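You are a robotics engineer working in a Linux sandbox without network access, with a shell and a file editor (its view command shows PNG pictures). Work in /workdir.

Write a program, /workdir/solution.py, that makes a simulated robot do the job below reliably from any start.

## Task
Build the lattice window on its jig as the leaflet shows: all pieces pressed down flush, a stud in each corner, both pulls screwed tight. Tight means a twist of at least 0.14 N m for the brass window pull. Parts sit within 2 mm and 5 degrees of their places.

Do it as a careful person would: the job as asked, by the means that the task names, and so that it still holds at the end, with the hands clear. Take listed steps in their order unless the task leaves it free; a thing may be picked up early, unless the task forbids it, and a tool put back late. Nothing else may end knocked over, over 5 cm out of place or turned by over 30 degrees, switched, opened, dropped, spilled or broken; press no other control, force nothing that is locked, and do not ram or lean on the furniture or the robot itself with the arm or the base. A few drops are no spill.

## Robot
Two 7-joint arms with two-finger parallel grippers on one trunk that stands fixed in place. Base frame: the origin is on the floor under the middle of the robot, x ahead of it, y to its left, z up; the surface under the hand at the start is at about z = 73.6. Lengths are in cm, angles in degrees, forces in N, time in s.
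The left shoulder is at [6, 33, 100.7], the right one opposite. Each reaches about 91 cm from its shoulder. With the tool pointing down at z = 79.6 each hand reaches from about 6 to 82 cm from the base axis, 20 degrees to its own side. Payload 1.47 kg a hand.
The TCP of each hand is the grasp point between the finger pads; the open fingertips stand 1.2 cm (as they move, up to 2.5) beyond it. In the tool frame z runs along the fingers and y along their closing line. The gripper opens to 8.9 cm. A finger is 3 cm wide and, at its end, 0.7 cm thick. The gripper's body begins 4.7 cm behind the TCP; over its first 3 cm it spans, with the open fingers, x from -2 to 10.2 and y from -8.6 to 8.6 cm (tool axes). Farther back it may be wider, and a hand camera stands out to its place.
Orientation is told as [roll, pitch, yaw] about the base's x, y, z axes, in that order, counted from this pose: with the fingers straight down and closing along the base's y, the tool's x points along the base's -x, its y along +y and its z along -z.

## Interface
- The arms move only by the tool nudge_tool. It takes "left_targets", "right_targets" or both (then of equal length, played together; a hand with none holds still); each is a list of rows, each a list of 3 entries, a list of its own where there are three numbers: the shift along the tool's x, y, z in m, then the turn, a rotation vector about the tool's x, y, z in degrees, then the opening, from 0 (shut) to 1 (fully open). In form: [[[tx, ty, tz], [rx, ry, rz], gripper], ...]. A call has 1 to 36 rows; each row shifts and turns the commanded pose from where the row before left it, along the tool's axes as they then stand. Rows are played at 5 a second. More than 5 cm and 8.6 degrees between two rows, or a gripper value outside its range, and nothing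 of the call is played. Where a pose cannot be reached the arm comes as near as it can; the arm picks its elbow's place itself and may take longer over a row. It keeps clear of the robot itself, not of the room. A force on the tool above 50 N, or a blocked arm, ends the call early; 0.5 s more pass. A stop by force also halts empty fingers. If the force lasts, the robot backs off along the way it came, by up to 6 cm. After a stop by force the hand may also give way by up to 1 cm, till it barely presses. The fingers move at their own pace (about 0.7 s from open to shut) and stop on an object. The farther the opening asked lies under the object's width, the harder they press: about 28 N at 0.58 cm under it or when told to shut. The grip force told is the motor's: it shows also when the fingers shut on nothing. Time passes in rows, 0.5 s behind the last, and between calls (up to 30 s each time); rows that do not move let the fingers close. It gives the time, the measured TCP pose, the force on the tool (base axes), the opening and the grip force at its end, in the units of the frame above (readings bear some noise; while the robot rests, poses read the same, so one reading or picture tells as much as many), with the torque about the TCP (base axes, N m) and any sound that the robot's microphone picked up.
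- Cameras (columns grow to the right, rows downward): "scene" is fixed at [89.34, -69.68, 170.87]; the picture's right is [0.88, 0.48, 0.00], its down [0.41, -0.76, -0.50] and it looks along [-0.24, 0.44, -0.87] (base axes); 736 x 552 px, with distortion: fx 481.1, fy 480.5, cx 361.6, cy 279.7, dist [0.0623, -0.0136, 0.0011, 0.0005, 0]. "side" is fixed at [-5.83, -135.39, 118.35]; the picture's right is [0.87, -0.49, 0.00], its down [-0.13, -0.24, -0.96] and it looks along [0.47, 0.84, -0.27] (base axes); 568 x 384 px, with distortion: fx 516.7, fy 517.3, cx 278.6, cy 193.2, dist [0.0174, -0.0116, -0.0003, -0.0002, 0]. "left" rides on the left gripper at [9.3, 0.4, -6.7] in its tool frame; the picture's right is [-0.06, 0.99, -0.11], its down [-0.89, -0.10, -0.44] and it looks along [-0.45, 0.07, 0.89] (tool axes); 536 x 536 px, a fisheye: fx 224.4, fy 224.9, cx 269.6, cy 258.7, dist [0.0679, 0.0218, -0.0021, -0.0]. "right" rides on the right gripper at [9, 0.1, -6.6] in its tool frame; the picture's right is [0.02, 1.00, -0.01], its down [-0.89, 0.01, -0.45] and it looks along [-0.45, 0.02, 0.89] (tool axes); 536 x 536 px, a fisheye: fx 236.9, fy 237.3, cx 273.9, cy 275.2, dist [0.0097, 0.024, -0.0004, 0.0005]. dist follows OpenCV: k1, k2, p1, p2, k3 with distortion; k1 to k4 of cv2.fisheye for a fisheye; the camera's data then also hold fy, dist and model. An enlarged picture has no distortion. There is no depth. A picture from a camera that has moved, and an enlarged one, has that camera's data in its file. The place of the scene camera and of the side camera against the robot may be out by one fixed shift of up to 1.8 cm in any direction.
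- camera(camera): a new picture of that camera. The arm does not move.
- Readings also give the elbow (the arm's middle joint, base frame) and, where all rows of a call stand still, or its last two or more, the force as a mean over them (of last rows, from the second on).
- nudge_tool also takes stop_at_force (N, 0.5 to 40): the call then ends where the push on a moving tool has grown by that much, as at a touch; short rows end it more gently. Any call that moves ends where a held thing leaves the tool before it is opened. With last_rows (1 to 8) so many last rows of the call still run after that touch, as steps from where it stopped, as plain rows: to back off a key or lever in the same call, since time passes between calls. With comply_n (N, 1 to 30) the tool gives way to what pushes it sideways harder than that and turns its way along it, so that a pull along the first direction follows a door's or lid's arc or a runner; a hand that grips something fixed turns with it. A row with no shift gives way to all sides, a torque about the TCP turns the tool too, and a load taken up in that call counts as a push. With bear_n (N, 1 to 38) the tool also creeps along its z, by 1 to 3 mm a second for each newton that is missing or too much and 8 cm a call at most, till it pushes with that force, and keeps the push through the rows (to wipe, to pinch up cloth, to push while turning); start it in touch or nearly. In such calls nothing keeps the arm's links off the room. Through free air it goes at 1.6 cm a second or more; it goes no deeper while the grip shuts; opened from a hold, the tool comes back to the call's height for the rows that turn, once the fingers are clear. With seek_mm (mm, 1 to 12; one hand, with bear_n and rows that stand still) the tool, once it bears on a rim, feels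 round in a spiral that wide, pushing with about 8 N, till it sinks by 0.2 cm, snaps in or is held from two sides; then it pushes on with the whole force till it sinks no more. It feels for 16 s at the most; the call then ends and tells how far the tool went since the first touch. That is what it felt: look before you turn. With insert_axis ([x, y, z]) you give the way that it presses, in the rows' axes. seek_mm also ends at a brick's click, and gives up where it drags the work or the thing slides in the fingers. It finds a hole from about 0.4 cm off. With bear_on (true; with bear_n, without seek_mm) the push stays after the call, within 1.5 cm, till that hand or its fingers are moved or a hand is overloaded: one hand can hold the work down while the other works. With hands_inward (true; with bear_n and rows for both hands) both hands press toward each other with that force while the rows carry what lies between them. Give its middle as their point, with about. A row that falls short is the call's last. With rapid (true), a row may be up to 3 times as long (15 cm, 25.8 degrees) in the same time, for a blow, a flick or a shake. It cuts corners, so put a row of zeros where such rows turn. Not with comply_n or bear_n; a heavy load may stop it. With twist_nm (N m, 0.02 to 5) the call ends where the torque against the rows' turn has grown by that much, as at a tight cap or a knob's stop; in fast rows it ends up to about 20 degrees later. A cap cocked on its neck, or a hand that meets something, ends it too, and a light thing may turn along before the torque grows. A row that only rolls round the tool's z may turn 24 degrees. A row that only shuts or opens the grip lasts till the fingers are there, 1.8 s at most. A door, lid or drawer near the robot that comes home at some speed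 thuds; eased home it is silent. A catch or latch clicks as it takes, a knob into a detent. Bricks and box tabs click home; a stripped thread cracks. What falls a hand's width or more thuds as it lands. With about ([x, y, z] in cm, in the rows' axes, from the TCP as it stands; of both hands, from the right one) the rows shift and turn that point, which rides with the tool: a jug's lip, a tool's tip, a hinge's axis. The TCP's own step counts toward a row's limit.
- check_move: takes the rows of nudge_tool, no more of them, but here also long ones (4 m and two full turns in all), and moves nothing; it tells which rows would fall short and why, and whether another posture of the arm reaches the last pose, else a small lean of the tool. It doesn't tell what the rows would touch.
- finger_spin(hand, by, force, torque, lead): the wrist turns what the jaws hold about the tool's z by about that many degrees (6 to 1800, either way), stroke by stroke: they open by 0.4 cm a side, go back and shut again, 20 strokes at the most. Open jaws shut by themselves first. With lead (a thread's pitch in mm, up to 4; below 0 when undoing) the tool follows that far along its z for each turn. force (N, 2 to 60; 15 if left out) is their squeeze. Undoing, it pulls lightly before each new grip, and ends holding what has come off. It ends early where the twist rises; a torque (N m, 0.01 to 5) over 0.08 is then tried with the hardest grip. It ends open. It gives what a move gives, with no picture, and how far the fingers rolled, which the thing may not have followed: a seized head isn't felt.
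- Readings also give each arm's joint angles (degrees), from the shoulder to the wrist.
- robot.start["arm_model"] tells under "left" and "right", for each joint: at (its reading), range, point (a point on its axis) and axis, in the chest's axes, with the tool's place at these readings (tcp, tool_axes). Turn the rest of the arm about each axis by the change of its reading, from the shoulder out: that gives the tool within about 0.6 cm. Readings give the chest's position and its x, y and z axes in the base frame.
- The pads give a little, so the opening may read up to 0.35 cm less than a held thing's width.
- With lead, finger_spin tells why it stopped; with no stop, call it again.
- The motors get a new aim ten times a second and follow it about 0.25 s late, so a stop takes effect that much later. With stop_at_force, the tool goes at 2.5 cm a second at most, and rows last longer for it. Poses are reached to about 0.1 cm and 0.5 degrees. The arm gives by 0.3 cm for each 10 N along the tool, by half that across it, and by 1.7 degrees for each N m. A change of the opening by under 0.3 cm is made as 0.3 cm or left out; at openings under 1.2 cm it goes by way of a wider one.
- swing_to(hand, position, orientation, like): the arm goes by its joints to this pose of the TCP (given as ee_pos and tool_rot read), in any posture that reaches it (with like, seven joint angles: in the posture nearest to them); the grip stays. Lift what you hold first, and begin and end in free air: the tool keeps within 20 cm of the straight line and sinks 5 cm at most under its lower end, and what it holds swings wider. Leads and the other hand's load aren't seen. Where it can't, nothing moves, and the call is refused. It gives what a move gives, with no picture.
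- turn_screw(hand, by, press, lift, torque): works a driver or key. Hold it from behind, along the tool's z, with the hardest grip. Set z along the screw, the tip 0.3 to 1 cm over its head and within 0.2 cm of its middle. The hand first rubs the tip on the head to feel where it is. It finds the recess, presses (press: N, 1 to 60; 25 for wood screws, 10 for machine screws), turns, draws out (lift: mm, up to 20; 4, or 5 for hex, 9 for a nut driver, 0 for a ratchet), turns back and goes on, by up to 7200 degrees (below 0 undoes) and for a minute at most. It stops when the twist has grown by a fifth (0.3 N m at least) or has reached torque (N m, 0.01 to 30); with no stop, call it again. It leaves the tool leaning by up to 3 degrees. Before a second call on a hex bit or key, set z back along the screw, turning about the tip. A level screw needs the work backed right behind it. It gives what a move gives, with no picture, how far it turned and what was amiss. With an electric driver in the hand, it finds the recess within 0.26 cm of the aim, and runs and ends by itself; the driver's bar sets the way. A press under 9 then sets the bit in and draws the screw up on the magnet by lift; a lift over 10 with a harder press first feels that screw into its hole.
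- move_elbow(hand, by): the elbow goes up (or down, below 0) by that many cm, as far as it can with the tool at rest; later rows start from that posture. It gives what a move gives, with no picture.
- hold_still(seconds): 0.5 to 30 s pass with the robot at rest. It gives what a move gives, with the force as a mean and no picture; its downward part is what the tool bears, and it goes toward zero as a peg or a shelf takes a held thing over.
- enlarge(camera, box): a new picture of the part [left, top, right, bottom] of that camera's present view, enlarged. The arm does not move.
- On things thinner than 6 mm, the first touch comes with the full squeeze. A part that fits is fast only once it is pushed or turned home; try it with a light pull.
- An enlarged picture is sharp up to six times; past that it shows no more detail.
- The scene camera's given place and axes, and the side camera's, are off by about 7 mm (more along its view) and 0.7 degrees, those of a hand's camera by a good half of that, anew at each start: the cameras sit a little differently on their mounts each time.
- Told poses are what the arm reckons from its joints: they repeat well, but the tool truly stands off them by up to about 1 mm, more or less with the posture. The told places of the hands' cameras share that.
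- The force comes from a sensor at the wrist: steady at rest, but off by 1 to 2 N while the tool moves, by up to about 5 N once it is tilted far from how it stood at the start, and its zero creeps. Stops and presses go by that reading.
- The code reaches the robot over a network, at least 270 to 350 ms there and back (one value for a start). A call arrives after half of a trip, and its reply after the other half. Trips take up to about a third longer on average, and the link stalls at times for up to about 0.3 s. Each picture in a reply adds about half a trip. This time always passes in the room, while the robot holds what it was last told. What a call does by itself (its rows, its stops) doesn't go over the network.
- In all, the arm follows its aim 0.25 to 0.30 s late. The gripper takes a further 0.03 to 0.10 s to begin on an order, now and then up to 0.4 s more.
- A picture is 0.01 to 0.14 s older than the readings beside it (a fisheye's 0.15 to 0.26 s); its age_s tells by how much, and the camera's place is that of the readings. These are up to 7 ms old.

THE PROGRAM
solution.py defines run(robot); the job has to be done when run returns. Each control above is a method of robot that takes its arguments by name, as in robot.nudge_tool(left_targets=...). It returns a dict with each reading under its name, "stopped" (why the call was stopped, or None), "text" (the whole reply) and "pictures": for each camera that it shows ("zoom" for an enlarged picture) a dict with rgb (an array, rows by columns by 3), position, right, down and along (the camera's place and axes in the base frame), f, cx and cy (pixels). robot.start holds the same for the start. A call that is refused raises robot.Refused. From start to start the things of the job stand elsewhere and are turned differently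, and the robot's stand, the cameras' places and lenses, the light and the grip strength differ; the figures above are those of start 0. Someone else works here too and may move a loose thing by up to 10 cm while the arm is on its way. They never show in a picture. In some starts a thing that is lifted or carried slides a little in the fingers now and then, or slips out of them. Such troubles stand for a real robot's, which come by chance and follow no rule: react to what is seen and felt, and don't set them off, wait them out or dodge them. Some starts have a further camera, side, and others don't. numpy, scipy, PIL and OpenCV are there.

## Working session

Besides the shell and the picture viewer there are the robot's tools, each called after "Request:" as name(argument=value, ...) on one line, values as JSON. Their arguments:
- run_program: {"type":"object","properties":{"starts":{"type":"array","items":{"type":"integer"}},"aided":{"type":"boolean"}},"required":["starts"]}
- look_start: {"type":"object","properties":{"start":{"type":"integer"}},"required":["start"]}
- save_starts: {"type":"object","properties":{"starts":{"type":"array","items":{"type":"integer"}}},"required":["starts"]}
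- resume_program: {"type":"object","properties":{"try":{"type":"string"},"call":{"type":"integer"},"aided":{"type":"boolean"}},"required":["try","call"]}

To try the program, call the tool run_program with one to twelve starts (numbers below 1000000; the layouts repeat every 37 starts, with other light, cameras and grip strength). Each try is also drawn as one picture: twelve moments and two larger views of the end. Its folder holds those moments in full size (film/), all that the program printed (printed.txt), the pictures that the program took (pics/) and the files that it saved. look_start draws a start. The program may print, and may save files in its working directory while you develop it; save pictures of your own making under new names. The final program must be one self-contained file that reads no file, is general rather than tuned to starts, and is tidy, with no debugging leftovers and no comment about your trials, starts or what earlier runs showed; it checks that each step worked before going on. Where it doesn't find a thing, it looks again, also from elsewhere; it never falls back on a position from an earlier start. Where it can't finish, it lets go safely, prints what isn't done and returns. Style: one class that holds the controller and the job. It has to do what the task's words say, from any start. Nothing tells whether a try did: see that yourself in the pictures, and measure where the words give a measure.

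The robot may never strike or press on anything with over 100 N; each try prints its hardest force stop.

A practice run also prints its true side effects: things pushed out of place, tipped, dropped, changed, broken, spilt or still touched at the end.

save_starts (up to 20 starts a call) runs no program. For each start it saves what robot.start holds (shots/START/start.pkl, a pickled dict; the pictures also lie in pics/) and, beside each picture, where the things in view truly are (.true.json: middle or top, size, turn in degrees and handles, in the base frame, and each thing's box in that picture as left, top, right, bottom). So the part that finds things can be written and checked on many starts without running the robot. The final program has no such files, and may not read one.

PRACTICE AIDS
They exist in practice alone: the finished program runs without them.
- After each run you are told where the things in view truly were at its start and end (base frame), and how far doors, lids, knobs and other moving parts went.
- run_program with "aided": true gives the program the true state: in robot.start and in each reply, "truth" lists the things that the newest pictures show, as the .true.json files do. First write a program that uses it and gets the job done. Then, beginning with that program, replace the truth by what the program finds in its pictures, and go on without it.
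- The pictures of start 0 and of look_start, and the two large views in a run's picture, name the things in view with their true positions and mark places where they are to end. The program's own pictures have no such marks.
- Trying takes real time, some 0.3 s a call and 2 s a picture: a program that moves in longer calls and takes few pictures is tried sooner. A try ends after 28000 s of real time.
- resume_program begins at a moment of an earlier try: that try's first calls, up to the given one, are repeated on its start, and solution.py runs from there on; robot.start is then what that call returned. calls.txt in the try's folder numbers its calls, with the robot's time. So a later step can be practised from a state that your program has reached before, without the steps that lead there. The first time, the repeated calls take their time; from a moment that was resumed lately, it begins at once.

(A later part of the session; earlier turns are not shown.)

View /workdir/m1.png

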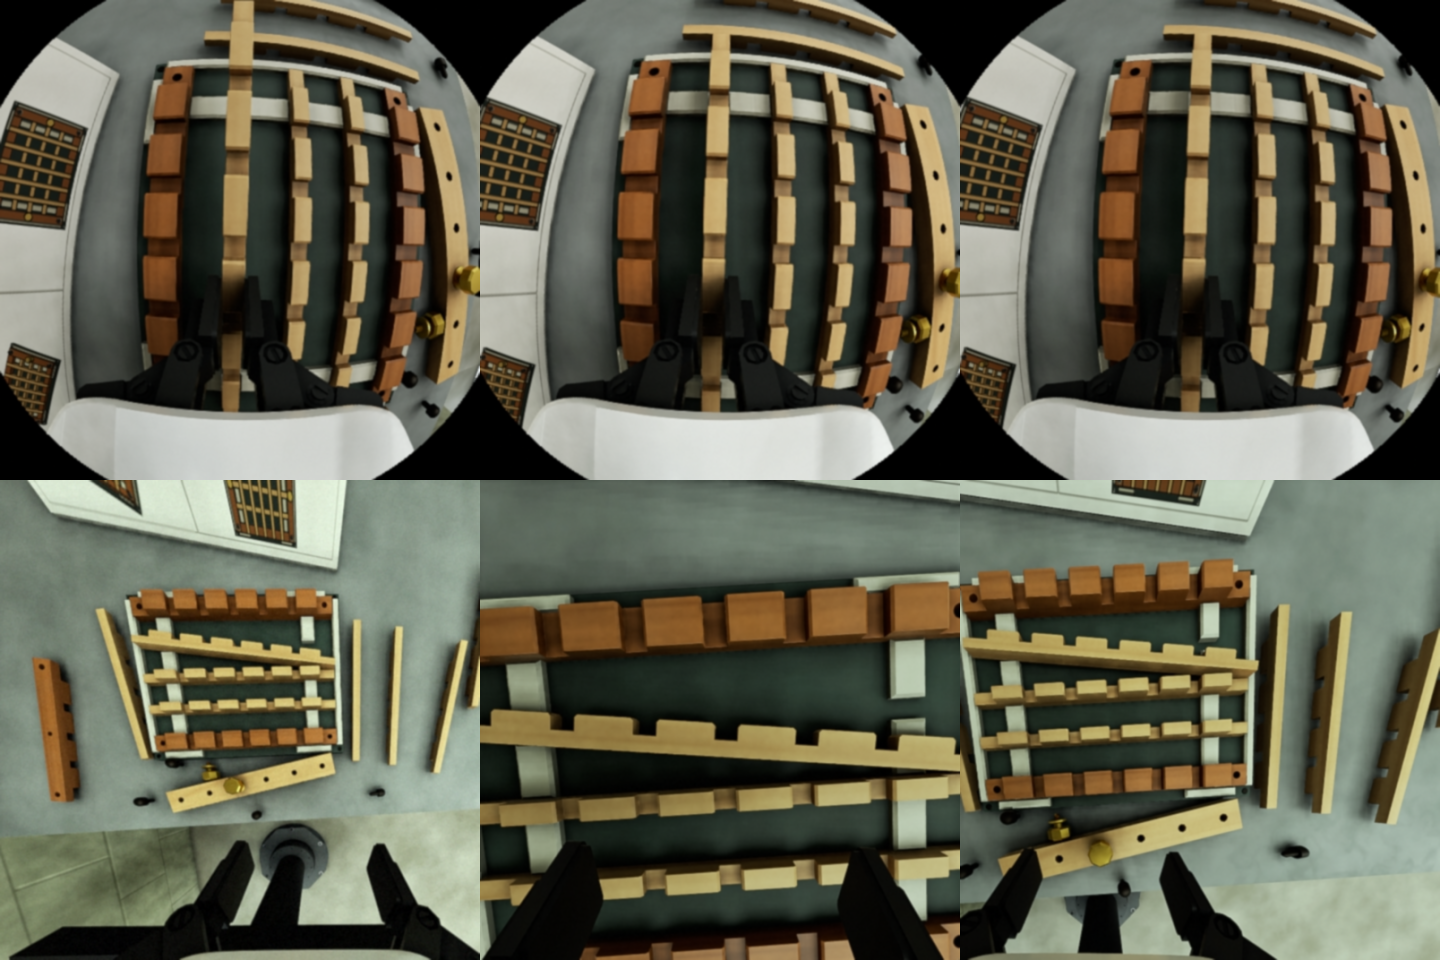

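```bash
cd /workdir && ls && wc -l src/*.py && cat src/f_control.py
```

```text
__pycache__
build.sh
cal0.pkl
cam.py
ck_s13.pkl
dev.py
devhooks.py
e.py
ed.py
explib.py
final.py
jigpos.py
m1.png
meas.py
meas2.py
mont.py
pics
pr.sh
runs
shots
sm.sh
sol_026_dev.py
solution.py
src
start0
t1.py
t10.py
t11.py
t2.py
t3.py
t4.py
t5.py
t6.py
t7.py
t8.py
t9.py
x_drag.py
x_go.py
x_ins.py
x_main.py
x_roll.py
x_small.py
x_spin.py
x_survey.py
x_tw.py
   102 src/a_geometry.py
   109 src/b_models.py
   175 src/c_vision.py
   363 src/d_finding.py
    87 src/e_room.py
   356 src/f_control.py
   387 src/g_pieces.py
   222 src/h_small.py
   142 src/i_job.py
  1943 total
# ---------------------------------------------------------------- the robot and its job

class WindowBuilder:
    """Drives the two arms and builds the window."""

    def __init__(self, robot):
        self.robot = robot
        self.reading = robot.start
        self.aim = {hand: self.tool(hand) for hand in HANDS}
        self.opening = {hand: FULL_OPENING for hand in HANDS}
        self.lens = {hand: make_view(robot.camera(camera=hand)["pictures"][hand]) for hand in HANDS}
        self.mount = {hand: inverse(self.tool(hand)) @ self.lens[hand].told for hand in HANDS}
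        self.mount_error = {hand: np.eye(4) for hand in HANDS}
        self.table = 73.6
        self.jig = None
        self.jig_for = {}
        self.leaflet = None
        self.things = []
        self.active = None
        self.setbacks = 0
        self.chance = np.random.default_rng(0)

    # ------------------------------------------------------------ moving

    def tool(self, hand):
        """The measured pose of a hand's tool."""
        pose = shift(*self.reading[hand + "_ee_pos"])
        angles = self.reading[hand + "_tool_rot"]
        pose[:3, :3] = Rotation.from_euler("xyz", angles, degrees=True).as_matrix()
        return pose @ DOWN

    def force(self, hand):
        return np.array(self.reading[hand + "_contact_force"])

    def shoulder(self, hand):
        joint = self.robot.start["arm_model"][hand]["point"][0]
        return np.add(self.robot.start["chest position"], joint)

    def bearing(self, hand, pose):
        """The direction from the shoulder to the wrist."""
        return heading(apply(pose, [0, 0, -24.7]) - self.shoulder(hand))

    def rows(self, hand, poses):
        steps = [inverse(a) @ b for a, b in zip([self.aim[hand]] + poses, poses)]
        opening = float(np.clip(self.opening[hand] / FULL_OPENING, 0, 1))
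        return [[(step[:3, 3] / 100).tolist(), turn_of(step).tolist(), opening] for step in steps]

    def play(self, hand, poses, **options):
        """Moves through poses, one a row. Gives why the robot stopped early, or None."""
        for first in range(0, len(poses), 36):
            start, part = self.aim[hand], poses[first:first + 36]
            targets = {hand + "_targets": self.rows(hand, part)}
            self.reading = self.robot.nudge_tool(**targets, **options)
            self.aim[hand], stopped = part[-1], self.reading["stopped"]
            log("  SOUND", self.reading["sound"]) if self.reading.get("sound") else None
            if "bear_n" in options:
                self.aim[hand] = self.tool(hand)
            elif stopped:
                self.aim[hand] = self.nearest_on_path(hand, [start] + part)
            elif not self.arrived(hand):
                self.aim[hand], stopped = self.tool(hand), "the pose is out of reach"
            if stopped:
                log("  STOP", stopped[:90], self.tool(hand)[:3, 3] - self.table * Z, (part[-1] - self.tool(hand))[:3, 3]) if "asked" not in stopped and "seek_mm" not in options else None
                return stopped
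        return None

    def nearest_on_path(self, hand, poses):
        """Where the aim lies after a stop: on the rows' line, as far as the tool got."""
        tool = self.tool(hand)
        path = [poses[0]] + [pose for a, b in zip(poses, poses[1:]) for pose in blend(a, b, 20)]
        gaps = [norm((pose - tool)[:3] * [5, 5, 5, 1]) for pose in path]
        return path[int(np.argmin(gaps))] if min(gaps) < 0.4 else tool

    def line(self, hand, goal, step=2.0, rest=0, **options):
        """A straight move, so many cm a row, then so many rows at rest."""
        change = inverse(self.aim[hand]) @ goal
        count = max(norm(change[:3, 3]) / step, norm(turn_of(change)) / min(8, 4 * step), 1)
        poses = blend(self.aim[hand], goal, int(np.ceil(count)))
        return self.play(hand, poses + [goal] * rest, **options)

    def arc(self, hand, start, goal, step):
        """Poses from start to goal that turn the wrist the way its last joint allows."""
        leans = [turn_between(-Z, pose[:3, 2]) for pose in (start, goal)]
        yaws = [heading(-(turn(-lean) @ pose)[:3, 0]) for lean, pose in zip(leans, (start, goal))]
        twists = [HANDS[hand] * self.reading[hand + "_joint angles"][6], 0]
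        for index, pose in enumerate((start, goal)):
            near = self.bearing(hand, pose) + 180 + twists[index]
            yaws[index] = near + wrap(yaws[index] - near)
        ends = [np.r_[pose[:3, 3], lean, yaw] for pose, lean, yaw in zip((start, goal), leans, yaws)]
        change = ends[1] - ends[0]
        count = max(norm(change[:3]) / step, (norm(change[3:6]) + abs(change[6])) / 8, 1)
        return [shift(*at[:3]) @ turn(at[3:6]) @ turn(at[6] * Z) @ DOWN
                for at in np.linspace(*ends, int(np.ceil(count)) + 1)[1:]]

    def headroom(self, pose, points):
        """How far points of a tool stay from the leaflet and from the table's far edge, up to 3 cm."""
        if self.leaflet is None:
            return np.full(2, 3.0)
        points = apply(pose, points)
        x, y, z = apply(inverse(self.leaflet), points).T
        gaps = np.maximum(0.53 * z - 0.85 * x, np.maximum(np.abs(y) - 22.5, z - 29))
        return np.minimum([gaps.min(), self.jig[0, 3] + 36 - points[:, 0].max()], 3)

    def travel(self, hand, goal, clearance=9.0, step=3.5, load=()):
        """Rises over the table, draws back as far as the leaflet demands, crosses over and sinks."""
        ends = self.aim[hand], goal
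        over = [raised(pose, max(0, self.table + clearance - pose[2, 3])) for pose in ends]
        points = np.vstack([hand_points(FULL_OPENING), *load])
        enough = np.minimum(*[self.headroom(pose, points) for pose in over]) - 0.3
        for limit in max(pose[0, 3] for pose in ends) - np.arange(0, 25, 3):
            back = [shift(min(0, max(limit, 42) - pose[0, 3]), 0, 0) @ pose for pose in over]
            crossing = (spaced(over[0], back[0], step) + self.arc(hand, *back, step)
                        + spaced(back[1], over[1], step))
            if all((self.headroom(pose, points) > enough).all() for pose in crossing):
                break
        log("  DETOUR", limit - max(pose[0, 3] for pose in ends), enough, np.min([self.headroom(pose, points) for pose in crossing], 0)) if limit < max(pose[0, 3] for pose in ends) else None
        path = spaced(ends[0], over[0], 2) + crossing + spaced(over[1], goal, 2)
        return self.play(hand, path + [goal] * 2) or self.realign(hand)

    def realign(self, hand):
        """In free air, moves the tool back onto its aim if stops have let the two drift apart."""
        if self.arrived(hand, 0.25):
            return None
        log("  realign", (self.tool(hand) - self.aim[hand])[:3, 3])
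        goal, self.aim[hand] = self.aim[hand], self.tool(hand)
        return self.play(hand, [goal] * 3)

    def arrived(self, hand, distance=1.0, angle=4.0):
        error = inverse(self.aim[hand]) @ self.tool(hand)
        return norm(error[:3, 3]) < distance and norm(turn_of(error)) < angle

    def settle(self, hand, goal):
        """Comes down onto a pose by a clear step, since the arm ignores very small ones."""
        for _ in range(3):
            stopped = self.line(hand, raised(goal, 0.35), 1.0) or self.play(hand, [goal] * 3)
            if stopped:
                return stopped
            if self.arrived(hand, 0.075, 0.45):
                break
            self.aim[hand] = blend(goal, self.tool(hand), 5)[3]
        return None

    def grip(self, hand, opening):
        """Moves the fingers and gives the opening that they reach."""
        self.opening[hand] = opening
        self.play(hand, [self.aim[hand]] * 2)
        return self.reading[hand + "_width"]

    def swing(self, hand, goal):
        """Goes by the joints, into the posture with the elbow up."""
        angles = Rotation.from_matrix((goal @ DOWN)[:3, :3]).as_euler("xyz", degrees=True)
        like = [-HANDS[hand] * self.bearing(hand, goal), 0, 0, 110, 0, 70, 0]
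        try:
            self.reading = self.robot.swing_to(hand=hand, position=goal[:3, 3].tolist(),
                                               orientation=angles.tolist(), like=like)
        except self.robot.Refused:
            log("swing refused")
            return self.travel(hand, goal)
        self.aim[hand] = self.tool(hand)
        return self.reading["stopped"]

    def park(self, hand):
        """Takes a hand out of the way, high in front of its own shoulder."""
        home = tool_pose([40, 38 * HANDS[hand], 103], 180)
        self.travel(hand, home, clearance=16, step=4.5)
        joints = self.reading[hand + "_joint angles"]
        if max(abs(joints[2]), abs(joints[4])) > 30:
            self.swing(hand, home)

    def use(self, hand):
        """One hand works at a time; the other one waits parked."""
        if self.active not in (None, hand):
            self.park(self.active)
        self.active = hand
        self.place_jig(self.jig_for.get(hand, self.jig))

    def place_jig(self, jig):
        self.jig = jig
        for thing in self.built():
            thing.pose = jig @ thing.place

    # ------------------------------------------------------------ looking

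    def look(self, hand, at=None, half=160):
        """A view from a hand's camera: all of it, or enlarged around a point."""
        lens = self.lens[hand]
        size = lens.clear.shape[0]
        if at is None:
            view = make_view(self.robot.camera(camera=hand)["pictures"][hand])
            rows, columns = np.indices(view.clear.shape)
            view.clear = np.hypot(columns - view.lens["cx"], rows - view.lens["cy"]) < 0.485 * size
        else:
            camera = self.tool(hand) @ self.mount[hand] @ self.mount_error[hand]
            half = int(np.clip(half, 45, 175))
            u, v = np.clip(project(lens, at, camera), half, size - half).astype(int).tolist()
            reply = self.robot.enlarge(camera=hand, box=[u - half, v - half, u + half, v + half])
            view = make_view(reply["pictures"]["zoom"])
        view.tool = view.told @ inverse(self.mount[hand])
        view.pose = view.told @ self.mount_error[hand]
        fingers = silhouette(view, hand_solids(self.reading[hand + "_width"]), view.tool)
        view.clear &= ~grown(fingers, int(2 + 0.012 * view.lens["f"]))
        keep(self, view)
        return view

    def look_down(self, hand, x, y, height=29.0, half=160, at=None):
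        """A view from straight above a point, or from as near to that as the arm reaches."""
        self.use(hand)
        self.opening[hand] = FULL_OPENING
        at = [x + 5, y, self.table] if at is None else at
        goal = tool_pose([x - 5.3, y, self.table + height - 9.8], 180, 25)
        for _ in range(50):
            if self.stretch(hand, goal) > 61 or self.headroom(goal, hand_points(FULL_OPENING)).min() < 2.5:
                goal[:2, 3] += 0.02 * (self.shoulder(hand) - goal[:3, 3])[:2]
        while self.stretch(hand, goal) < 19 or goal[0, 3] < 30:
            goal[0, 3] += 1
        self.travel(hand, goal, step=4.5)
        return self.look(hand, None if half is None else at, half)

    def stretch(self, hand, pose):
        """The distance from the shoulder to the wrist joint; the arm spans 64.7 at most."""
        x, y, z = apply(inverse(pose), self.shoulder(hand))
        return np.hypot(np.hypot(x, y) - 7.6, z + 24.7)

    def locate_jig(self):
        """Finds the jig, and calibrates each hand's camera on it."""
        for hand, x, y in (("right", 62, -5), ("left", 62, 20), ("right", 62, -30), ("left", 50, 0)):
            view = self.look_down(hand, x, y, 31, None)
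            jig, share = find_jig(view, self.table + BOARD)
            log("jig", jig[:3, 3], heading(jig[:3, 0]), share)
            if share > 0.6:
                self.jig = shift(*jig[:3, 3]) @ turn(heading(jig[:3, 0]) * Z)
                self.table = self.jig[2, 3] - BOARD
                if all(self.calibrate_hand(side) for side in HANDS):
                    return True
        return False

    def calibrate_hand(self, hand):
        """Views the guides from three sides and feels for the height of the board."""
        x, y, z = self.jig[:3, 3]
        x = min(x, 67)
        views = [self.look_down(hand, x, y, 26, None)]
        for twist in (-80, 80):
            spot = [x - 4, y + 4 * HANDS[hand], z + 13]
            yaw = self.bearing(hand, tool_pose(spot, 0)) + 180 + twist
            self.travel(hand, tool_pose(spot, yaw))
            views.append(self.look(hand))
        self.jig, _, share = calibrate(views, self.jig, 1.0)
        if share < 0.6:
            return False
        grid = apply(self.jig, plan_grid((-12, 12), (-10, 10), 0, 0.25))
        empty = sample(views[0].masks["warm"], project(views[0], grid + 1.5 * Z)) < 0.5
        room = np.minimum(ndimage.distance_transform_edt(np.pad(empty, 1))[1:-1, 1:-1] * 0.25, 6)
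        worth = room - 0.05 * norm(grid - self.shoulder(hand), axis=2)
        worth[norm(grid[..., :2] - self.shoulder(hand)[:2], axis=2) > 70] -= 10
        spot = grid[np.unravel_index(worth.argmax(), worth.shape)]
        self.opening[hand] = 1.2
        self.travel(hand, tool_pose(spot + 4.5 * Z, 180))
        if not self.line(hand, tool_pose(spot + 0.5 * Z, 180), 0.2, stop_at_force=3):
            return False
        log("touch", self.jig[2, 3], self.tool(hand)[2, 3] - tip_depth(1.2))
        self.jig[2, 3] = self.tool(hand)[2, 3] - tip_depth(1.2)
        self.table = self.jig[2, 3] - BOARD
        self.line(hand, raised(self.aim[hand], 7))
        self.opening[hand] = FULL_OPENING
        self.jig, self.mount_error[hand], share = calibrate(views, self.jig, 0.01)
        log("calibrated", hand, self.jig[:3, 3], heading(self.jig[:3, 0]), self.mount_error[hand][:3, 3], turn_of(self.mount_error[hand]), share)
        self.jig_for[hand] = self.jig
        return share > 0.6

    def survey_views(self, stray):
        """Overlapping views from above of the whole table, from spots that stray by so much."""
        x, y = self.jig[:2, 3] + self.chance.uniform(-stray, stray, 2)
        spots = {"left": [(4, 5), (-17, 8), (-17, 32), (4, 24), (2, 44)],
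                 "right": [(4, -12), (-17, -12), (-17, -36), (4, -30), (0, -50)]}
        return [self.look_down(hand, x + dx, y + dy)
                for hand in sorted(HANDS, key=lambda hand: hand != self.active)
                for dx, dy in spots[hand]]

    def survey(self):
        """Finds every loose thing anew, with a second look from other spots if one is missing."""
        for stray in (min(2 * self.setbacks, 5), 6):
            self.search(self.survey_views(stray))
            if not any(self.missing(shape) for shape in (RACK, *PIECES, STUD, PULL)):
                return

    def search(self, views):
        """Finds the loose things in views of the whole table, also those that left the window."""
        x, y = self.jig[:2, 3]
        area = (min(x - 30, 34), x + 38), (y - 78, y + 75)
        leaflet = find_leaflet(views, self.jig)
        if leaflet is not None:
            self.leaflet = leaflet
            for view in views:
                view.clear &= ~silhouette(view, LEAFLET, leaflet)
        before = [thing for thing in self.things if thing.place is None]
        self.things = [thing for thing in self.built() if still_there(views, thing, self.others(thing))]
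        for height, level in ((0, True), (0.4, False), (1.7, False), (3, False)):
            wanted = [shape for shape in (RACK, *PIECES) for _ in range(self.missing(shape))]
            self.things += find_wooden(views, wanted, self.things, *area, self.table + height, level)
        for thing in self.loose(*PIECES) if self.setbacks else ():
            if not any(other.shape is thing.shape and unmoved(thing, other) for other in before):
                self.inspect_piece(thing)
        for shape in (PULL, STUD):
            guesses = turned_guesses(views, shape, self.things, *area, self.table)
            self.confirm(shape, guesses, [thing for thing in before if thing.shape is shape])
        log("survey missing", [(s.name, self.missing(s)) for s in [RACK] + [s for s, _ in STEPS] if self.missing(s)], "views", views[0].index)

    def nearer_hand(self, point):
        return min(HANDS, key=lambda hand: norm(point - self.shoulder(hand)) - 5 * (hand == self.active))

    def inspect_piece(self, thing):
        """Finds which way up a piece lies that has moved, from above and from both sides."""
        shape, middle, along = thing.shape, apply(thing.pose, HEIGHT / 2 * Z), thing.pose[:3, 0]
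        hand, others = self.nearer_hand(middle), self.others(thing)
        views = [self.look_down(hand, *(middle + side * np.cross(Z, along))[:2], 20, 150, middle)
                 for side in (-15, 0, 15)]
        flat = shift(*middle[:2], self.table) @ turn(heading(along) * Z)
        level = [fit_wooden(views, shape, rolled(shape, flat, quarters), others) for quarters in range(4)]
        askew = [fit_wooden(views, shape, shift(*middle) @ turn(angle * along) @ shift(*-middle) @ thing.pose,
                            others, level=False) for angle in range(0, 360, 45)]
        thing.pose, _ = max(level + [(pose, score - 0.12) for pose, score in askew], key=lambda fit: fit[1])
        log("inspect piece", shape.name, middle, np.array([f[1] for f in level + askew]), "->", quarters_of(thing.pose), thing.pose[2, :3], "view", views[0].index)

    def confirm(self, shape, guesses, before):
        """Keeps the studs or pulls that are seen where they were, and looks closely for the rest."""
        for thing in before:
            if any(score > 0.3 and norm((head - head_of(thing)) * [1, 1, 0.2]) < 0.6
                   for score, head in guesses):
                self.things.append(thing)
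        guesses = sorted(guesses + [(0.4, head_of(thing)) for thing in before], key=lambda guess: -guess[0])
        for _, head in guesses[:self.missing(shape) + 2 * len(before) + 2 + 2 * self.setbacks]:
            thing = Record(shape=shape, pose=axis_pose(shape, head, Z), place=None)
            if self.missing(shape) and self.plausible(thing, 2.5) and self.inspect(thing):
                self.things.append(thing)

    def plausible(self, thing, leeway):
        """Whether a stud or pull rests on something, and is not one that is already known."""
        points = corners_of(thing.shape, thing.pose)
        resting = min(points[:, 2].min() - self.table, gap_to(self.obstacles(thing), points)) < leeway
        return resting and all(norm((head_of(other) - head_of(thing))[:2]) > 0.7 * thing.shape.width
                               for other in self.others(thing) if other.shape is thing.shape)

    def inspect(self, thing):
        """Finds just how a stud or pull lies, from three close views; tells whether it is there."""
        shape, head = thing.shape, head_of(thing)
        hand = self.nearer_hand(head)
        views = [self.look_down(hand, head[0] + dx, head[1] + dy, 18.5, 60, head)
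                 for dx, dy in ((-8, -8), (4, 0), (-8, 8))]
        thing.pose, score = fit_turned(views, shape, head, self.others(thing), self.table)
        log("inspect", shape.name, head_of(thing) - self.table * Z, thing.pose[:3, 2], score, "views", views[0].index)
        lowest = corners_of(shape, thing.pose)[:, 2].min()
        for floor in (self.table, self.jig[2, 3]):
            if abs(floor - lowest) < 0.25:
                thing.pose = raised(thing.pose, floor - lowest)
        return score > 0.7 - 0.01 * self.setbacks and self.plausible(thing, 0.8)
```

```bash
cd /workdir && cat src/g_pieces.py
```

```text
    # ------------------------------------------------------------ planning

    def obstacles(self, *ignored):
        things = [thing for thing in self.things if all(thing is not other for other in ignored)]
        return np.array(jig_prisms(self.jig) + [part for thing in things for part in prisms_of(thing)])

    def others(self, thing):
        return [other for other in self.things if other is not thing]

    def built(self):
        return [thing for thing in self.things if thing.place is not None]

    def loose(self, *shapes):
        return [thing for shape in shapes for thing in self.things
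                if thing.shape is shape and thing.place is None]

    def free(self, shape):
        """The places that still wait for a shape."""
        return [place for kind, places in STEPS if kind is shape for place in places
                if all(thing.place is not place for thing in self.things)]

    def missing(self, shape):
        return (1 if shape is RACK else len(self.free(shape))) - len(self.loose(shape))

    def on_jig(self, thing):
        points = corners_of(thing.shape, inverse(self.jig) @ thing.pose)
        return ((np.abs(points[:, :2]) < [12.2, 16.2]).all(1) & (points[:, 2] > 0)).mean() > 0.25

    def perched(self, thing):
        """Whether a piece lies on something other than the table."""
        return apply(thing.pose, HEIGHT / 2 * Z)[2] > self.table + 1.5

    def strain(self, hand, pose):
        """A cost that grows near the limits of the arm, and is infinite beyond them."""
        stretch = self.stretch(hand, pose)
        if not 17 < stretch < 64:
            return np.inf
        shoulder = apply(inverse(pose), self.shoulder(hand))
        twist, bend = abs(heading(-shoulder)), np.degrees(np.arccos(-shoulder[2] / norm(shoulder)))
        if twist > 150 or bend < 25 or self.headroom(pose, hand_points(4.0))[0] < 1:
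            return np.inf
        return 0.25 * max(0, stretch - 61.5) ** 2 + 0.03 * max(0, twist - 110) + 0.15 * max(0, 38 - bend)

    def best_opening(self, pose, width, obstacles, spares=(1.6, 1.1, 0.7, 0.45)):
        """The opening that leaves the fingers the most play at a grasp, and that play."""
        options = []
        for spare in spares:
            opening = round(width + spare, 2)
            points = apply(pose, hand_points(opening))
            floor = points[:, 2].min() - self.table + 0.15
            options.append((min(gap_to(obstacles, points), spare / 2, floor, 0.5), opening))
            if options[-1][0] >= min(spare / 2, 0.5):
                break
        return max(options)[::-1]

    def whim(self):
        """A random cost that makes the robot try other ways after setbacks."""
        return self.chance.uniform(0, max(self.setbacks - 1, 0))

    def piece_grasps(self, thing):
        """The ways in which either hand can take a piece as it lies."""
        shape, obstacles, grasps = thing.shape, self.obstacles(thing), []
        quarters = quarters_of(thing.pose)
        lying = inverse(rolled(shape, np.eye(4), quarters))
        width, height = (HEIGHT, shape.width) if quarters % 2 else (shape.width, HEIGHT)
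        depths = (1.35, 0.95, 0.65) if shape.length > 25 else (1.05, 0.65)
        for along, yaw, pitch in itertools.product(shape.teeth, (0, 180), (0, 10, 19, 28)):
            pose = thing.pose @ lying @ bar_grasp(along, yaw, pitch, 1.0, height)
            strains = {hand: self.strain(hand, pose) for hand in HANDS}
            for depth in depths if min(strains.values()) < np.inf else ():
                hold = lying @ bar_grasp(along, yaw, pitch, depth, height)
                opening, play = self.best_opening(thing.pose @ hold, width, obstacles)
                cost = (0.12 * abs(along) + 0.04 * pitch + 2.5 * (depths[0] - depth)
                        + 40 * max(0, 0.45 - play) ** 2 + self.sight_cost(shape, hold) + self.whim())
                grasps += [Record(hand=hand, hold=hold, width=width, opening=opening, cost=cost + strain)
                           for hand, strain in strains.items() if play > 0.04 and strain < np.inf]
                if play >= 0.45:
                    break
        grasps.sort(key=lambda grasp: grasp.cost)
        return self.relays(shape, grasps, quarters) if quarters else grasps

    def relays(self, shape, grasps, quarters):
        """The ways to take a rolled piece the right way up, in the air, from the hand that lifts it."""
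        relays, points = [], hand_points(5.0)[::2]
        for first, along, yaw, pitch in itertools.product(grasps[:16], shape.teeth, (0, 180), (0, 10, 22)):
            hand, hold = "left" if first.hand == "right" else "right", bar_grasp(along, yaw, pitch, 1.05)
            if abs(along - apply(first.hold, 2 * Z)[0]) > 19:
                continue
            if cdist(apply(hold, points), apply(first.hold, points)).min() < 5:
                continue
            meetings = []
            for spin, side in itertools.product((0, -25, 25, 180, 155, 205), (1, -1)):
                meeting = (shift(48, 0, self.table + 19) @ turn(spin * Z)
                           @ turn(side * (90 if quarters == 2 else 45) * X)
                           @ shift(-(along + first.hold[0, 3]) / 2, 0, 0))
                poses = {first.hand: meeting @ first.hold, hand: meeting @ hold}
                if all(pose[1, 2] * HANDS[name] < -0.4 and pose[2, 2] < 0.1 for name, pose in poses.items()):
                    meetings.append((sum(self.strain(*item) for item in poses.items()), meeting))
            strain, meeting = min(meetings, key=operator.itemgetter(0), default=(np.inf, None))
            if strain < np.inf:
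                cost = first.cost + strain + 0.12 * abs(along) + 0.04 * pitch + self.sight_cost(shape, hold)
                relays.append(Record(hand=hand, hold=hold, width=shape.width, cost=cost,
                                     first=first, meeting=meeting))
        return sorted(relays, key=lambda relay: relay.cost)

    def sight_cost(self, shape, hold):
        """A cost for holding a short piece such that the camera can't well see its end."""
        return 0.06 * max(0, self.end_view("right", shape, hold) - 15) * (shape.length < 25)

    def piece_plan(self, shape, grasps, place):
        """The best of the grasps to set a piece into a place, tipped if the place is far off."""
        best = Record(cost=np.inf)
        for grasp in grasps:
            if grasp.cost >= best.cost:
                break
            for end in (place, place @ turn(180 * Z)):
                for lean in (0, 7, 13, 19, 25, 30) if shape.length > 25 else (0,):
                    target = tipped(shape, end, lean * np.sign(end[0, 1]))
                    pose = self.jig @ target @ grasp.hold
                    cost = grasp.cost + 0.13 * lean + self.strain(grasp.hand, raised(pose, 1))
                    if cost < best.cost:
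                        best = Record(cost=cost, grasp=grasp, place=place, target=target, lean=lean)
        return best

    def next_piece(self, shape):
        """Shares the free places out among the loose pieces, and gives the easiest move.

        A piece that lies on something comes first. One that no hand can both lift
        and place is laid on top of the lattice, for the other hand to fetch.
        """
        things, places = self.loose(shape), self.free(shape)
        grasps = [self.piece_grasps(thing) for thing in things]
        plans = [[self.piece_plan(shape, ways, place) for place in places] for ways in grasps]
        costs = np.array([[min(plan.cost, 30) + 0.0005 * norm(thing.pose - self.jig @ place) ** 2
                           - 40 * self.perched(thing) + 100 * (not ways)
                           for plan, place in zip(row, places)]
                          for row, thing, ways in zip(plans, things, grasps)])
        row, column = min(zip(*linear_sum_assignment(costs)), key=lambda pair: costs[pair])
        plan = plans[row][column]
        if plan.cost > 12 and shape.length < 25 and not self.on_jig(things[row]):
            stage = min((shift(0, y, HEIGHT) for y in LONG_TEETH[1:-1]),
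                        key=lambda stage: abs((self.jig @ stage)[1, 3]))
            detour = self.piece_plan(shape, grasps[row], stage)
            if detour.cost + 8 < plan.cost:
                plan, detour.place = detour, None
        return things[row], plan

    # ------------------------------------------------------------ the wooden pieces

    def sight_loose(self, hand, thing):
        """Looks at a thing from just above it; gives its pose, or None if it isn't there."""
        shape, others = thing.shape, self.others(thing)
        if shape.turned:
            view = self.look(hand, head_of(thing), 90)
            image = evidence(view, shape, others)
            pose, score = track_turned(view, image, shape, thing.pose)
            sharp = score > (0.55 if norm(pose - thing.pose) < 0.2 else 0.8)
            inside = silhouette(view, shape.solids, thing.pose)
            filled = (image[inside] > -0.5).sum() > (0.85 - 0.04 * self.setbacks) * inside.sum()
        else:
            view = self.look(hand)
            pose, score = fit_wooden([view], shape, thing.pose, others)
            sharp = score > 0.6
            filled = self.setbacks and fill_of([view], shape, thing.pose) > 0.98 - 0.03 * self.setbacks
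        log("  seen", (pose - thing.pose)[:3, 3], turn_of(inverse(thing.pose) @ pose), score, filled) if score < 0.85 or norm((pose - thing.pose)[:3, 3]) > 0.2 else None
        return pose if sharp else thing.pose if filled else None

    def end_view(self, hand, shape, hold):
        """How far off the vertical a hand's camera sees the nearer end of a held piece."""
        camera = (hold @ self.mount[hand])[:3, 3]
        return min(angle_between(camera - [end * shape.length / 2, 0, HEIGHT], Z) for end in (1, -1))

    def take(self, thing, grasp):
        """Comes down on a thing with two looks on the way, grips it and lifts it."""
        hand = grasp.hand
        log("take", thing.shape.name, hand, apply(grasp.hold, 2.5 * Z), round(angle_between((thing.pose @ grasp.hold)[:3, 2], -Z)), grasp.opening)
        self.use(hand)
        self.opening[hand] = grasp.opening
        stopped = self.travel(hand, backed(thing.pose @ grasp.hold, 6.5))
        seen = None if stopped else self.sight_loose(hand, thing)
        if seen is None:
            return False
        thing.pose, pose = seen, seen @ grasp.hold
        if self.settle(hand, backed(pose, 2.2)) or self.sight_loose(hand, thing) is None:
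            return False
        stopped = self.line(hand, pose, 0.4, rest=1, stop_at_force=5)
        held = False
        if not stopped or norm((self.tool(hand) - pose)[:3, 3]) < 0.25:
            self.grip(hand, 0.0)
            held = self.holds(grasp)
            if not held:
                self.grip(hand, max(self.reading[hand + "_width"] + 0.5, grasp.opening))
        log("  closed", (stopped or "")[:60], self.reading[hand + "_width"], (self.tool(hand) - pose)[:3, 3])
        lifts = [backed(self.aim[hand], rise) for rise in (0.3, 0.8, 1.5, 2.5, 3.7, 5)]
        return not self.play(hand, lifts) and held

    def hand_over(self, thing, relay):
        """Passes a held piece to the other hand, which so holds it the right way up."""
        giver, hand, shape = relay.first.hand, relay.hand, thing.shape
        hold = self.sight_held_piece(giver, self.look(giver), thing, relay.first.hold)
        goal = relay.meeting @ relay.hold
        self.opening[hand] = shape.width + 2.5
        if (self.travel(giver, relay.meeting @ hold, clearance=17, load=corners_of(shape, inverse(hold)))
                or self.travel(hand, goal @ shift(0, 0, -9), clearance=17)
                or self.line(hand, goal, 0.5, rest=1, stop_at_force=8)
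                or abs(self.grip(hand, 0.0) - shape.width) > 0.4):
            giver, hand = hand, giver
        log("  handed", hand, self.reading["stopped"], [self.reading[h + k] for h in HANDS for k in ("_width", "_contact_force")])
        self.grip(giver, 5.0)
        self.line(giver, self.aim[giver] @ shift(0, 0, -9))
        self.active = giver
        self.use(hand)
        return hand == relay.hand

    def add_piece(self, shape):
        """Moves one loose piece of a shape on towards its place; tells whether that worked."""
        thing, plan = self.next_piece(shape)
        log("plan", shape.name, plan.cost, *((plan.target[:3, 3], plan.lean) if plan.cost < np.inf else ()))
        if plan.cost == np.inf:
            self.drag(thing)
            return self.forget(thing)
        if quarters_of(thing.pose):
            held = self.take(thing, plan.grasp.first) and self.hand_over(thing, plan.grasp)
        else:
            held = self.take(thing, plan.grasp)
        done = held and self.set_piece(thing, plan) and (plan.place is None or self.press_piece(thing))
        return done or self.forget(thing)

    def forget(self, thing):
        """Drops what is known of a thing after a failed move, and reports that failure."""
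        self.things = self.others(thing)
        return False

    def holds(self, grasp):
        return abs(self.reading[grasp.hand + "_width"] - grasp.width) < 0.45

    def sight_jig(self, view, hidden):
        """The jig's pose as this view shows it, from its guides and the pieces already on it."""
        built = self.built()
        loose = [thing for thing in self.things if thing.place is None or thing.shape.turned]
        hidden = hidden | grown(covered(view, loose) | covered(view, loose, "dark"), 3)
        sights = [(view, GUIDES, hidden | grown(covered(view, built), 2))]
        solids = [apply(thing.place, solid) for thing in built if not thing.shape.turned
                  for solid in thing.shape.solids]
        if solids:
            sights.append((view, Record(solids=solids, material="warm", spacing=0.4), hidden))
        jig, share = fit_outlines(sights, self.jig, [0.2, 0.2, 0.02, 0.1, 0.1, 0.3], (0.35, 0.2, 0.12))
        log("  jig seen", (jig - self.jig)[:3, 3], turn_of(inverse(self.jig) @ jig), share)
        return jig if share > 0.45 else self.jig

    def sight_held_piece(self, hand, view, thing, hold):
        """How the hand truly holds a piece, which may have slid or swung in the fingers."""
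        shape = thing.shape
        sights = [(view, shape, grown(covered(view, self.others(thing)), 1))]
        guess = view.tool @ inverse(hold)
        pose, share = fit_outlines(sights, guess, [0.3, 0, 0, 0, 0, 0.5], (0.6, 0.3, 0.15))
        log("  in hand", (hold @ inverse(view.tool) @ pose)[:3, 3], turn_of(hold @ inverse(view.tool) @ pose), share)
        if share > 0.8:
            slid = abs((inverse(guess) @ pose)[0, 3])
            return inverse(pose) @ view.tool if slid > 0.012 * self.end_view(hand, shape, hold) else hold
        for slide, swing in itertools.product((0, -1, 1), (0, -5, 5, -11, 11)):
            guess = view.tool @ shift(slide, 0, 2) @ turn(swing * Y) @ shift(0, 0, -2) @ inverse(hold)
            fit = fit_outlines(sights, guess, [0.6, 0.05, 0.3, 0.5, 4, 0.5], (0.6, 0.4, 0.25, 0.12))
            pose, share = max((pose, share), fit, key=lambda fit: fit[1])
        log("  SLID", (hold @ inverse(view.tool) @ pose)[:3, 3], turn_of(hold @ inverse(view.tool) @ pose), share)
        return inverse(pose) @ view.tool if share > 0.8 else hold

    def set_piece(self, thing, plan):
        """Carries a held piece over its place, lines it up by sight, lowers it and lets go."""
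        hand, hold, shape = plan.grasp.hand, plan.grasp.hold, thing.shape
        long = shape.length > 25
        hover = 1.6 if long else 2.4
        over = raised(self.jig @ plan.target @ hold, hover + 2)
        if self.travel(hand, over, step=3.0, load=corners_of(shape, inverse(hold))):
            return False
        for attempt in range(3):
            if not self.holds(plan.grasp):
                return False
            view = self.look(hand)
            hold = self.sight_held_piece(hand, view, thing, plan.grasp.hold)
            thing.pose = view.tool @ inverse(hold)
            stray = self.chance.uniform(-0.1, 0.1, 2) * (attempt + self.setbacks > 1)
            goal = self.sight_jig(view, ~view.clear) @ shift(*stray, 0) @ plan.target @ hold
            self.settle(hand, raised(goal, hover))
            self.line(hand, raised(goal, -0.1), 0.2, stop_at_force=8 if long else 5)
            left = (self.tool(hand) - goal)[2, 3] if long else self.seek(hand, goal, 0.3)
            log("  lowered", "left", left, (self.tool(hand) - goal)[:2, 3], self.reading[hand + "_contact_force"], self.reading.get("sound"))
            if left < 0.6 or attempt == 2:
                break
            self.line(hand, raised(goal, hover + 1), 1.0, rest=2)
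        held = self.holds(plan.grasp)
        self.release(hand, shape.width + (1.5 if plan.lean else 0.9))
        if held:
            thing.place, thing.pose = plan.place, self.jig @ plan.target
            self.place_jig(self.jig)
        return held

    def seek(self, hand, goal, enough):
        """Bears down and feels round until a held part sinks in; gives the height left to the goal."""
        idle, down = self.force(hand), (-goal[2, :3]).tolist()
        for _ in range(3):
            if (self.tool(hand) - goal)[2, 3] > enough:
                before = (self.tool(hand) - goal)[:3, 3] # log
                if not self.play(hand, [self.aim[hand]] * 2, bear_n=8, seek_mm=5, insert_axis=down):
                    self.relax(hand, idle)
                log("  SOUGHT", before, (self.tool(hand) - goal)[:3, 3], (self.reading["stopped"] or "")[30:40], self.force(hand) - idle)
        return (self.tool(hand) - goal)[2, 3]

    def relax(self, hand, idle):
        """Gives way until the hand hardly pushes on anything."""
        for _ in range(5):
            push = self.force(hand) - idle
            if norm(push) > 2.5:
                self.play(hand, [shift(*push / max(norm(push) / 0.7, 18)) @ self.aim[hand]] * 2)
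                self.aim[hand] = self.tool(hand)

    def release(self, hand, opening, rise=3.0):
        self.grip(hand, opening)
        self.line(hand, backed(self.aim[hand], rise), 0.8)

    def fingertips_on(self, frame, points, obstacles, room):
        """The easiest hand, and its pose in a level frame, to set shut fingertips on one of the points."""
        options, pitches = [(np.inf, None, None)], (0, 10, 20, 30, 38)
        for hand, point, yaw, pitch in itertools.product(HANDS, points, range(0, 360, 30), pitches):
            pose = tool_pose(point, yaw, pitch) @ shift(1.4 if pitch else 0, 0, -tip_depth(0))
            strain = self.strain(hand, frame @ pose)
            if strain < np.inf and gap_to(obstacles, apply(frame @ pose, hand_points(0.0))) > room:
                swing = norm(turn_of(inverse(self.aim[hand]) @ frame @ pose))
                cost = 0.002 * pitch ** 2 + 0.01 * swing + 0.3 * norm(point[:2]) + 2 * (hand != self.active)
                options.append((strain + cost, hand, pose))
        return min(options, key=operator.itemgetter(0))[1:]

    def press(self, thing, point):
        """Presses shut fingertips on a point of a built-in part; gives how proud of it they stop."""
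        obstacles = np.array([part for part in self.obstacles(thing)
                              if part[7] > apply(thing.pose, point)[2] + 0.1] + jig_prisms(self.jig))
        hand, pose = self.fingertips_on(thing.pose, [point], obstacles, 0.4)
        if hand is None:
            return np.nan
        self.use(hand)
        pose = thing.pose @ pose
        self.opening[hand] = 0.0
        self.travel(hand, raised(pose, 1.8))
        for force in (12, 25):
            self.line(hand, raised(pose, -0.5 - force / 7), 0.35, stop_at_force=force)
            proud = apply(self.tool(hand), hand_points(0.0))[:, 2].min() - apply(thing.pose, point)[2]
            log("  press", hand, apply(thing.place, point), "pitch", angle_between(pose[:3, 2], -Z), "proud", proud, self.reading[hand + "_contact_force"], self.reading.get("sound")) if abs(proud) > 0.07 or thing.shape.turned else None
            if proud < 0.08:
                break
        self.line(hand, raised(self.aim[hand], 2), 1.0)
        return proud

    def drag(self, thing):
        """Slides a thing that no hand can grasp into the open, under shut fingertips."""
        shape, obstacles = thing.shape, self.obstacles(thing)
        corners = corners_of(shape, thing.pose)
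        middle = head_of(thing) if shape.turned else apply(thing.pose, HEIGHT / 2 * Z)
        along = thing.pose[:3, 2 if shape.turned else 0]
        frame = shift(*middle[:2], corners[:, 2].max()) @ turn(heading(along) * Z)

        def worth(move):
            gaps = [gap_to(obstacles, corners + share * move) for share in (0.25, 0.5, 0.75, 1)]
            remote = norm((middle + move - self.jig[:3, 3] + 5 * X) * [1, 0.5, 0])
            tips_over = shape.width < 1.5 and norm(np.cross(along, move)) > 0.3 * norm(move)
            return (min(gaps[-1], 1.5) + 5 * min(0, *gaps) - 0.7 * tips_over
                    - 0.1 * (0.5 * norm(move) + remote + self.whim()))

        move = max((distance * (frame @ turn(yaw * Z))[:3, 0]
                    for distance in (1.5, 2.5, 4, 5.5) for yaw in np.arange(0, 360, 7.5)), key=worth)
        points = box((0,) if shape.turned else shape.teeth, (0, -0.4, 0.4), (0,))
        hand, pose = self.fingertips_on(frame, points, obstacles, 0.15)
        log("DRAG", shape.name, middle, move, hand)
        if hand is None:
            return
        self.use(hand)
        self.opening[hand] = 0.0
        self.travel(hand, raised(frame @ pose, 1.5))
        self.line(hand, raised(frame @ pose, -1.5), 0.2, stop_at_force=3)
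        self.line(hand, shift(*move) @ self.aim[hand], 0.15, rest=1, bear_n=3)
        log("  dragged", self.reading[hand + "_contact_force"], (self.tool(hand) - frame @ pose)[:3, 3])
        self.line(hand, raised(self.aim[hand], 2), 0.4)

    def press_piece(self, thing):
        """Presses a piece down near both ends; tells whether it is flush there."""
        ends = [[sign * (thing.shape.length / 2 - 3.5), 0, HEIGHT] for sign in (1, -1)]
        return any(not (np.abs([self.press(thing, end) for end in ends]) > FLUSH).any() for _ in range(2))
```

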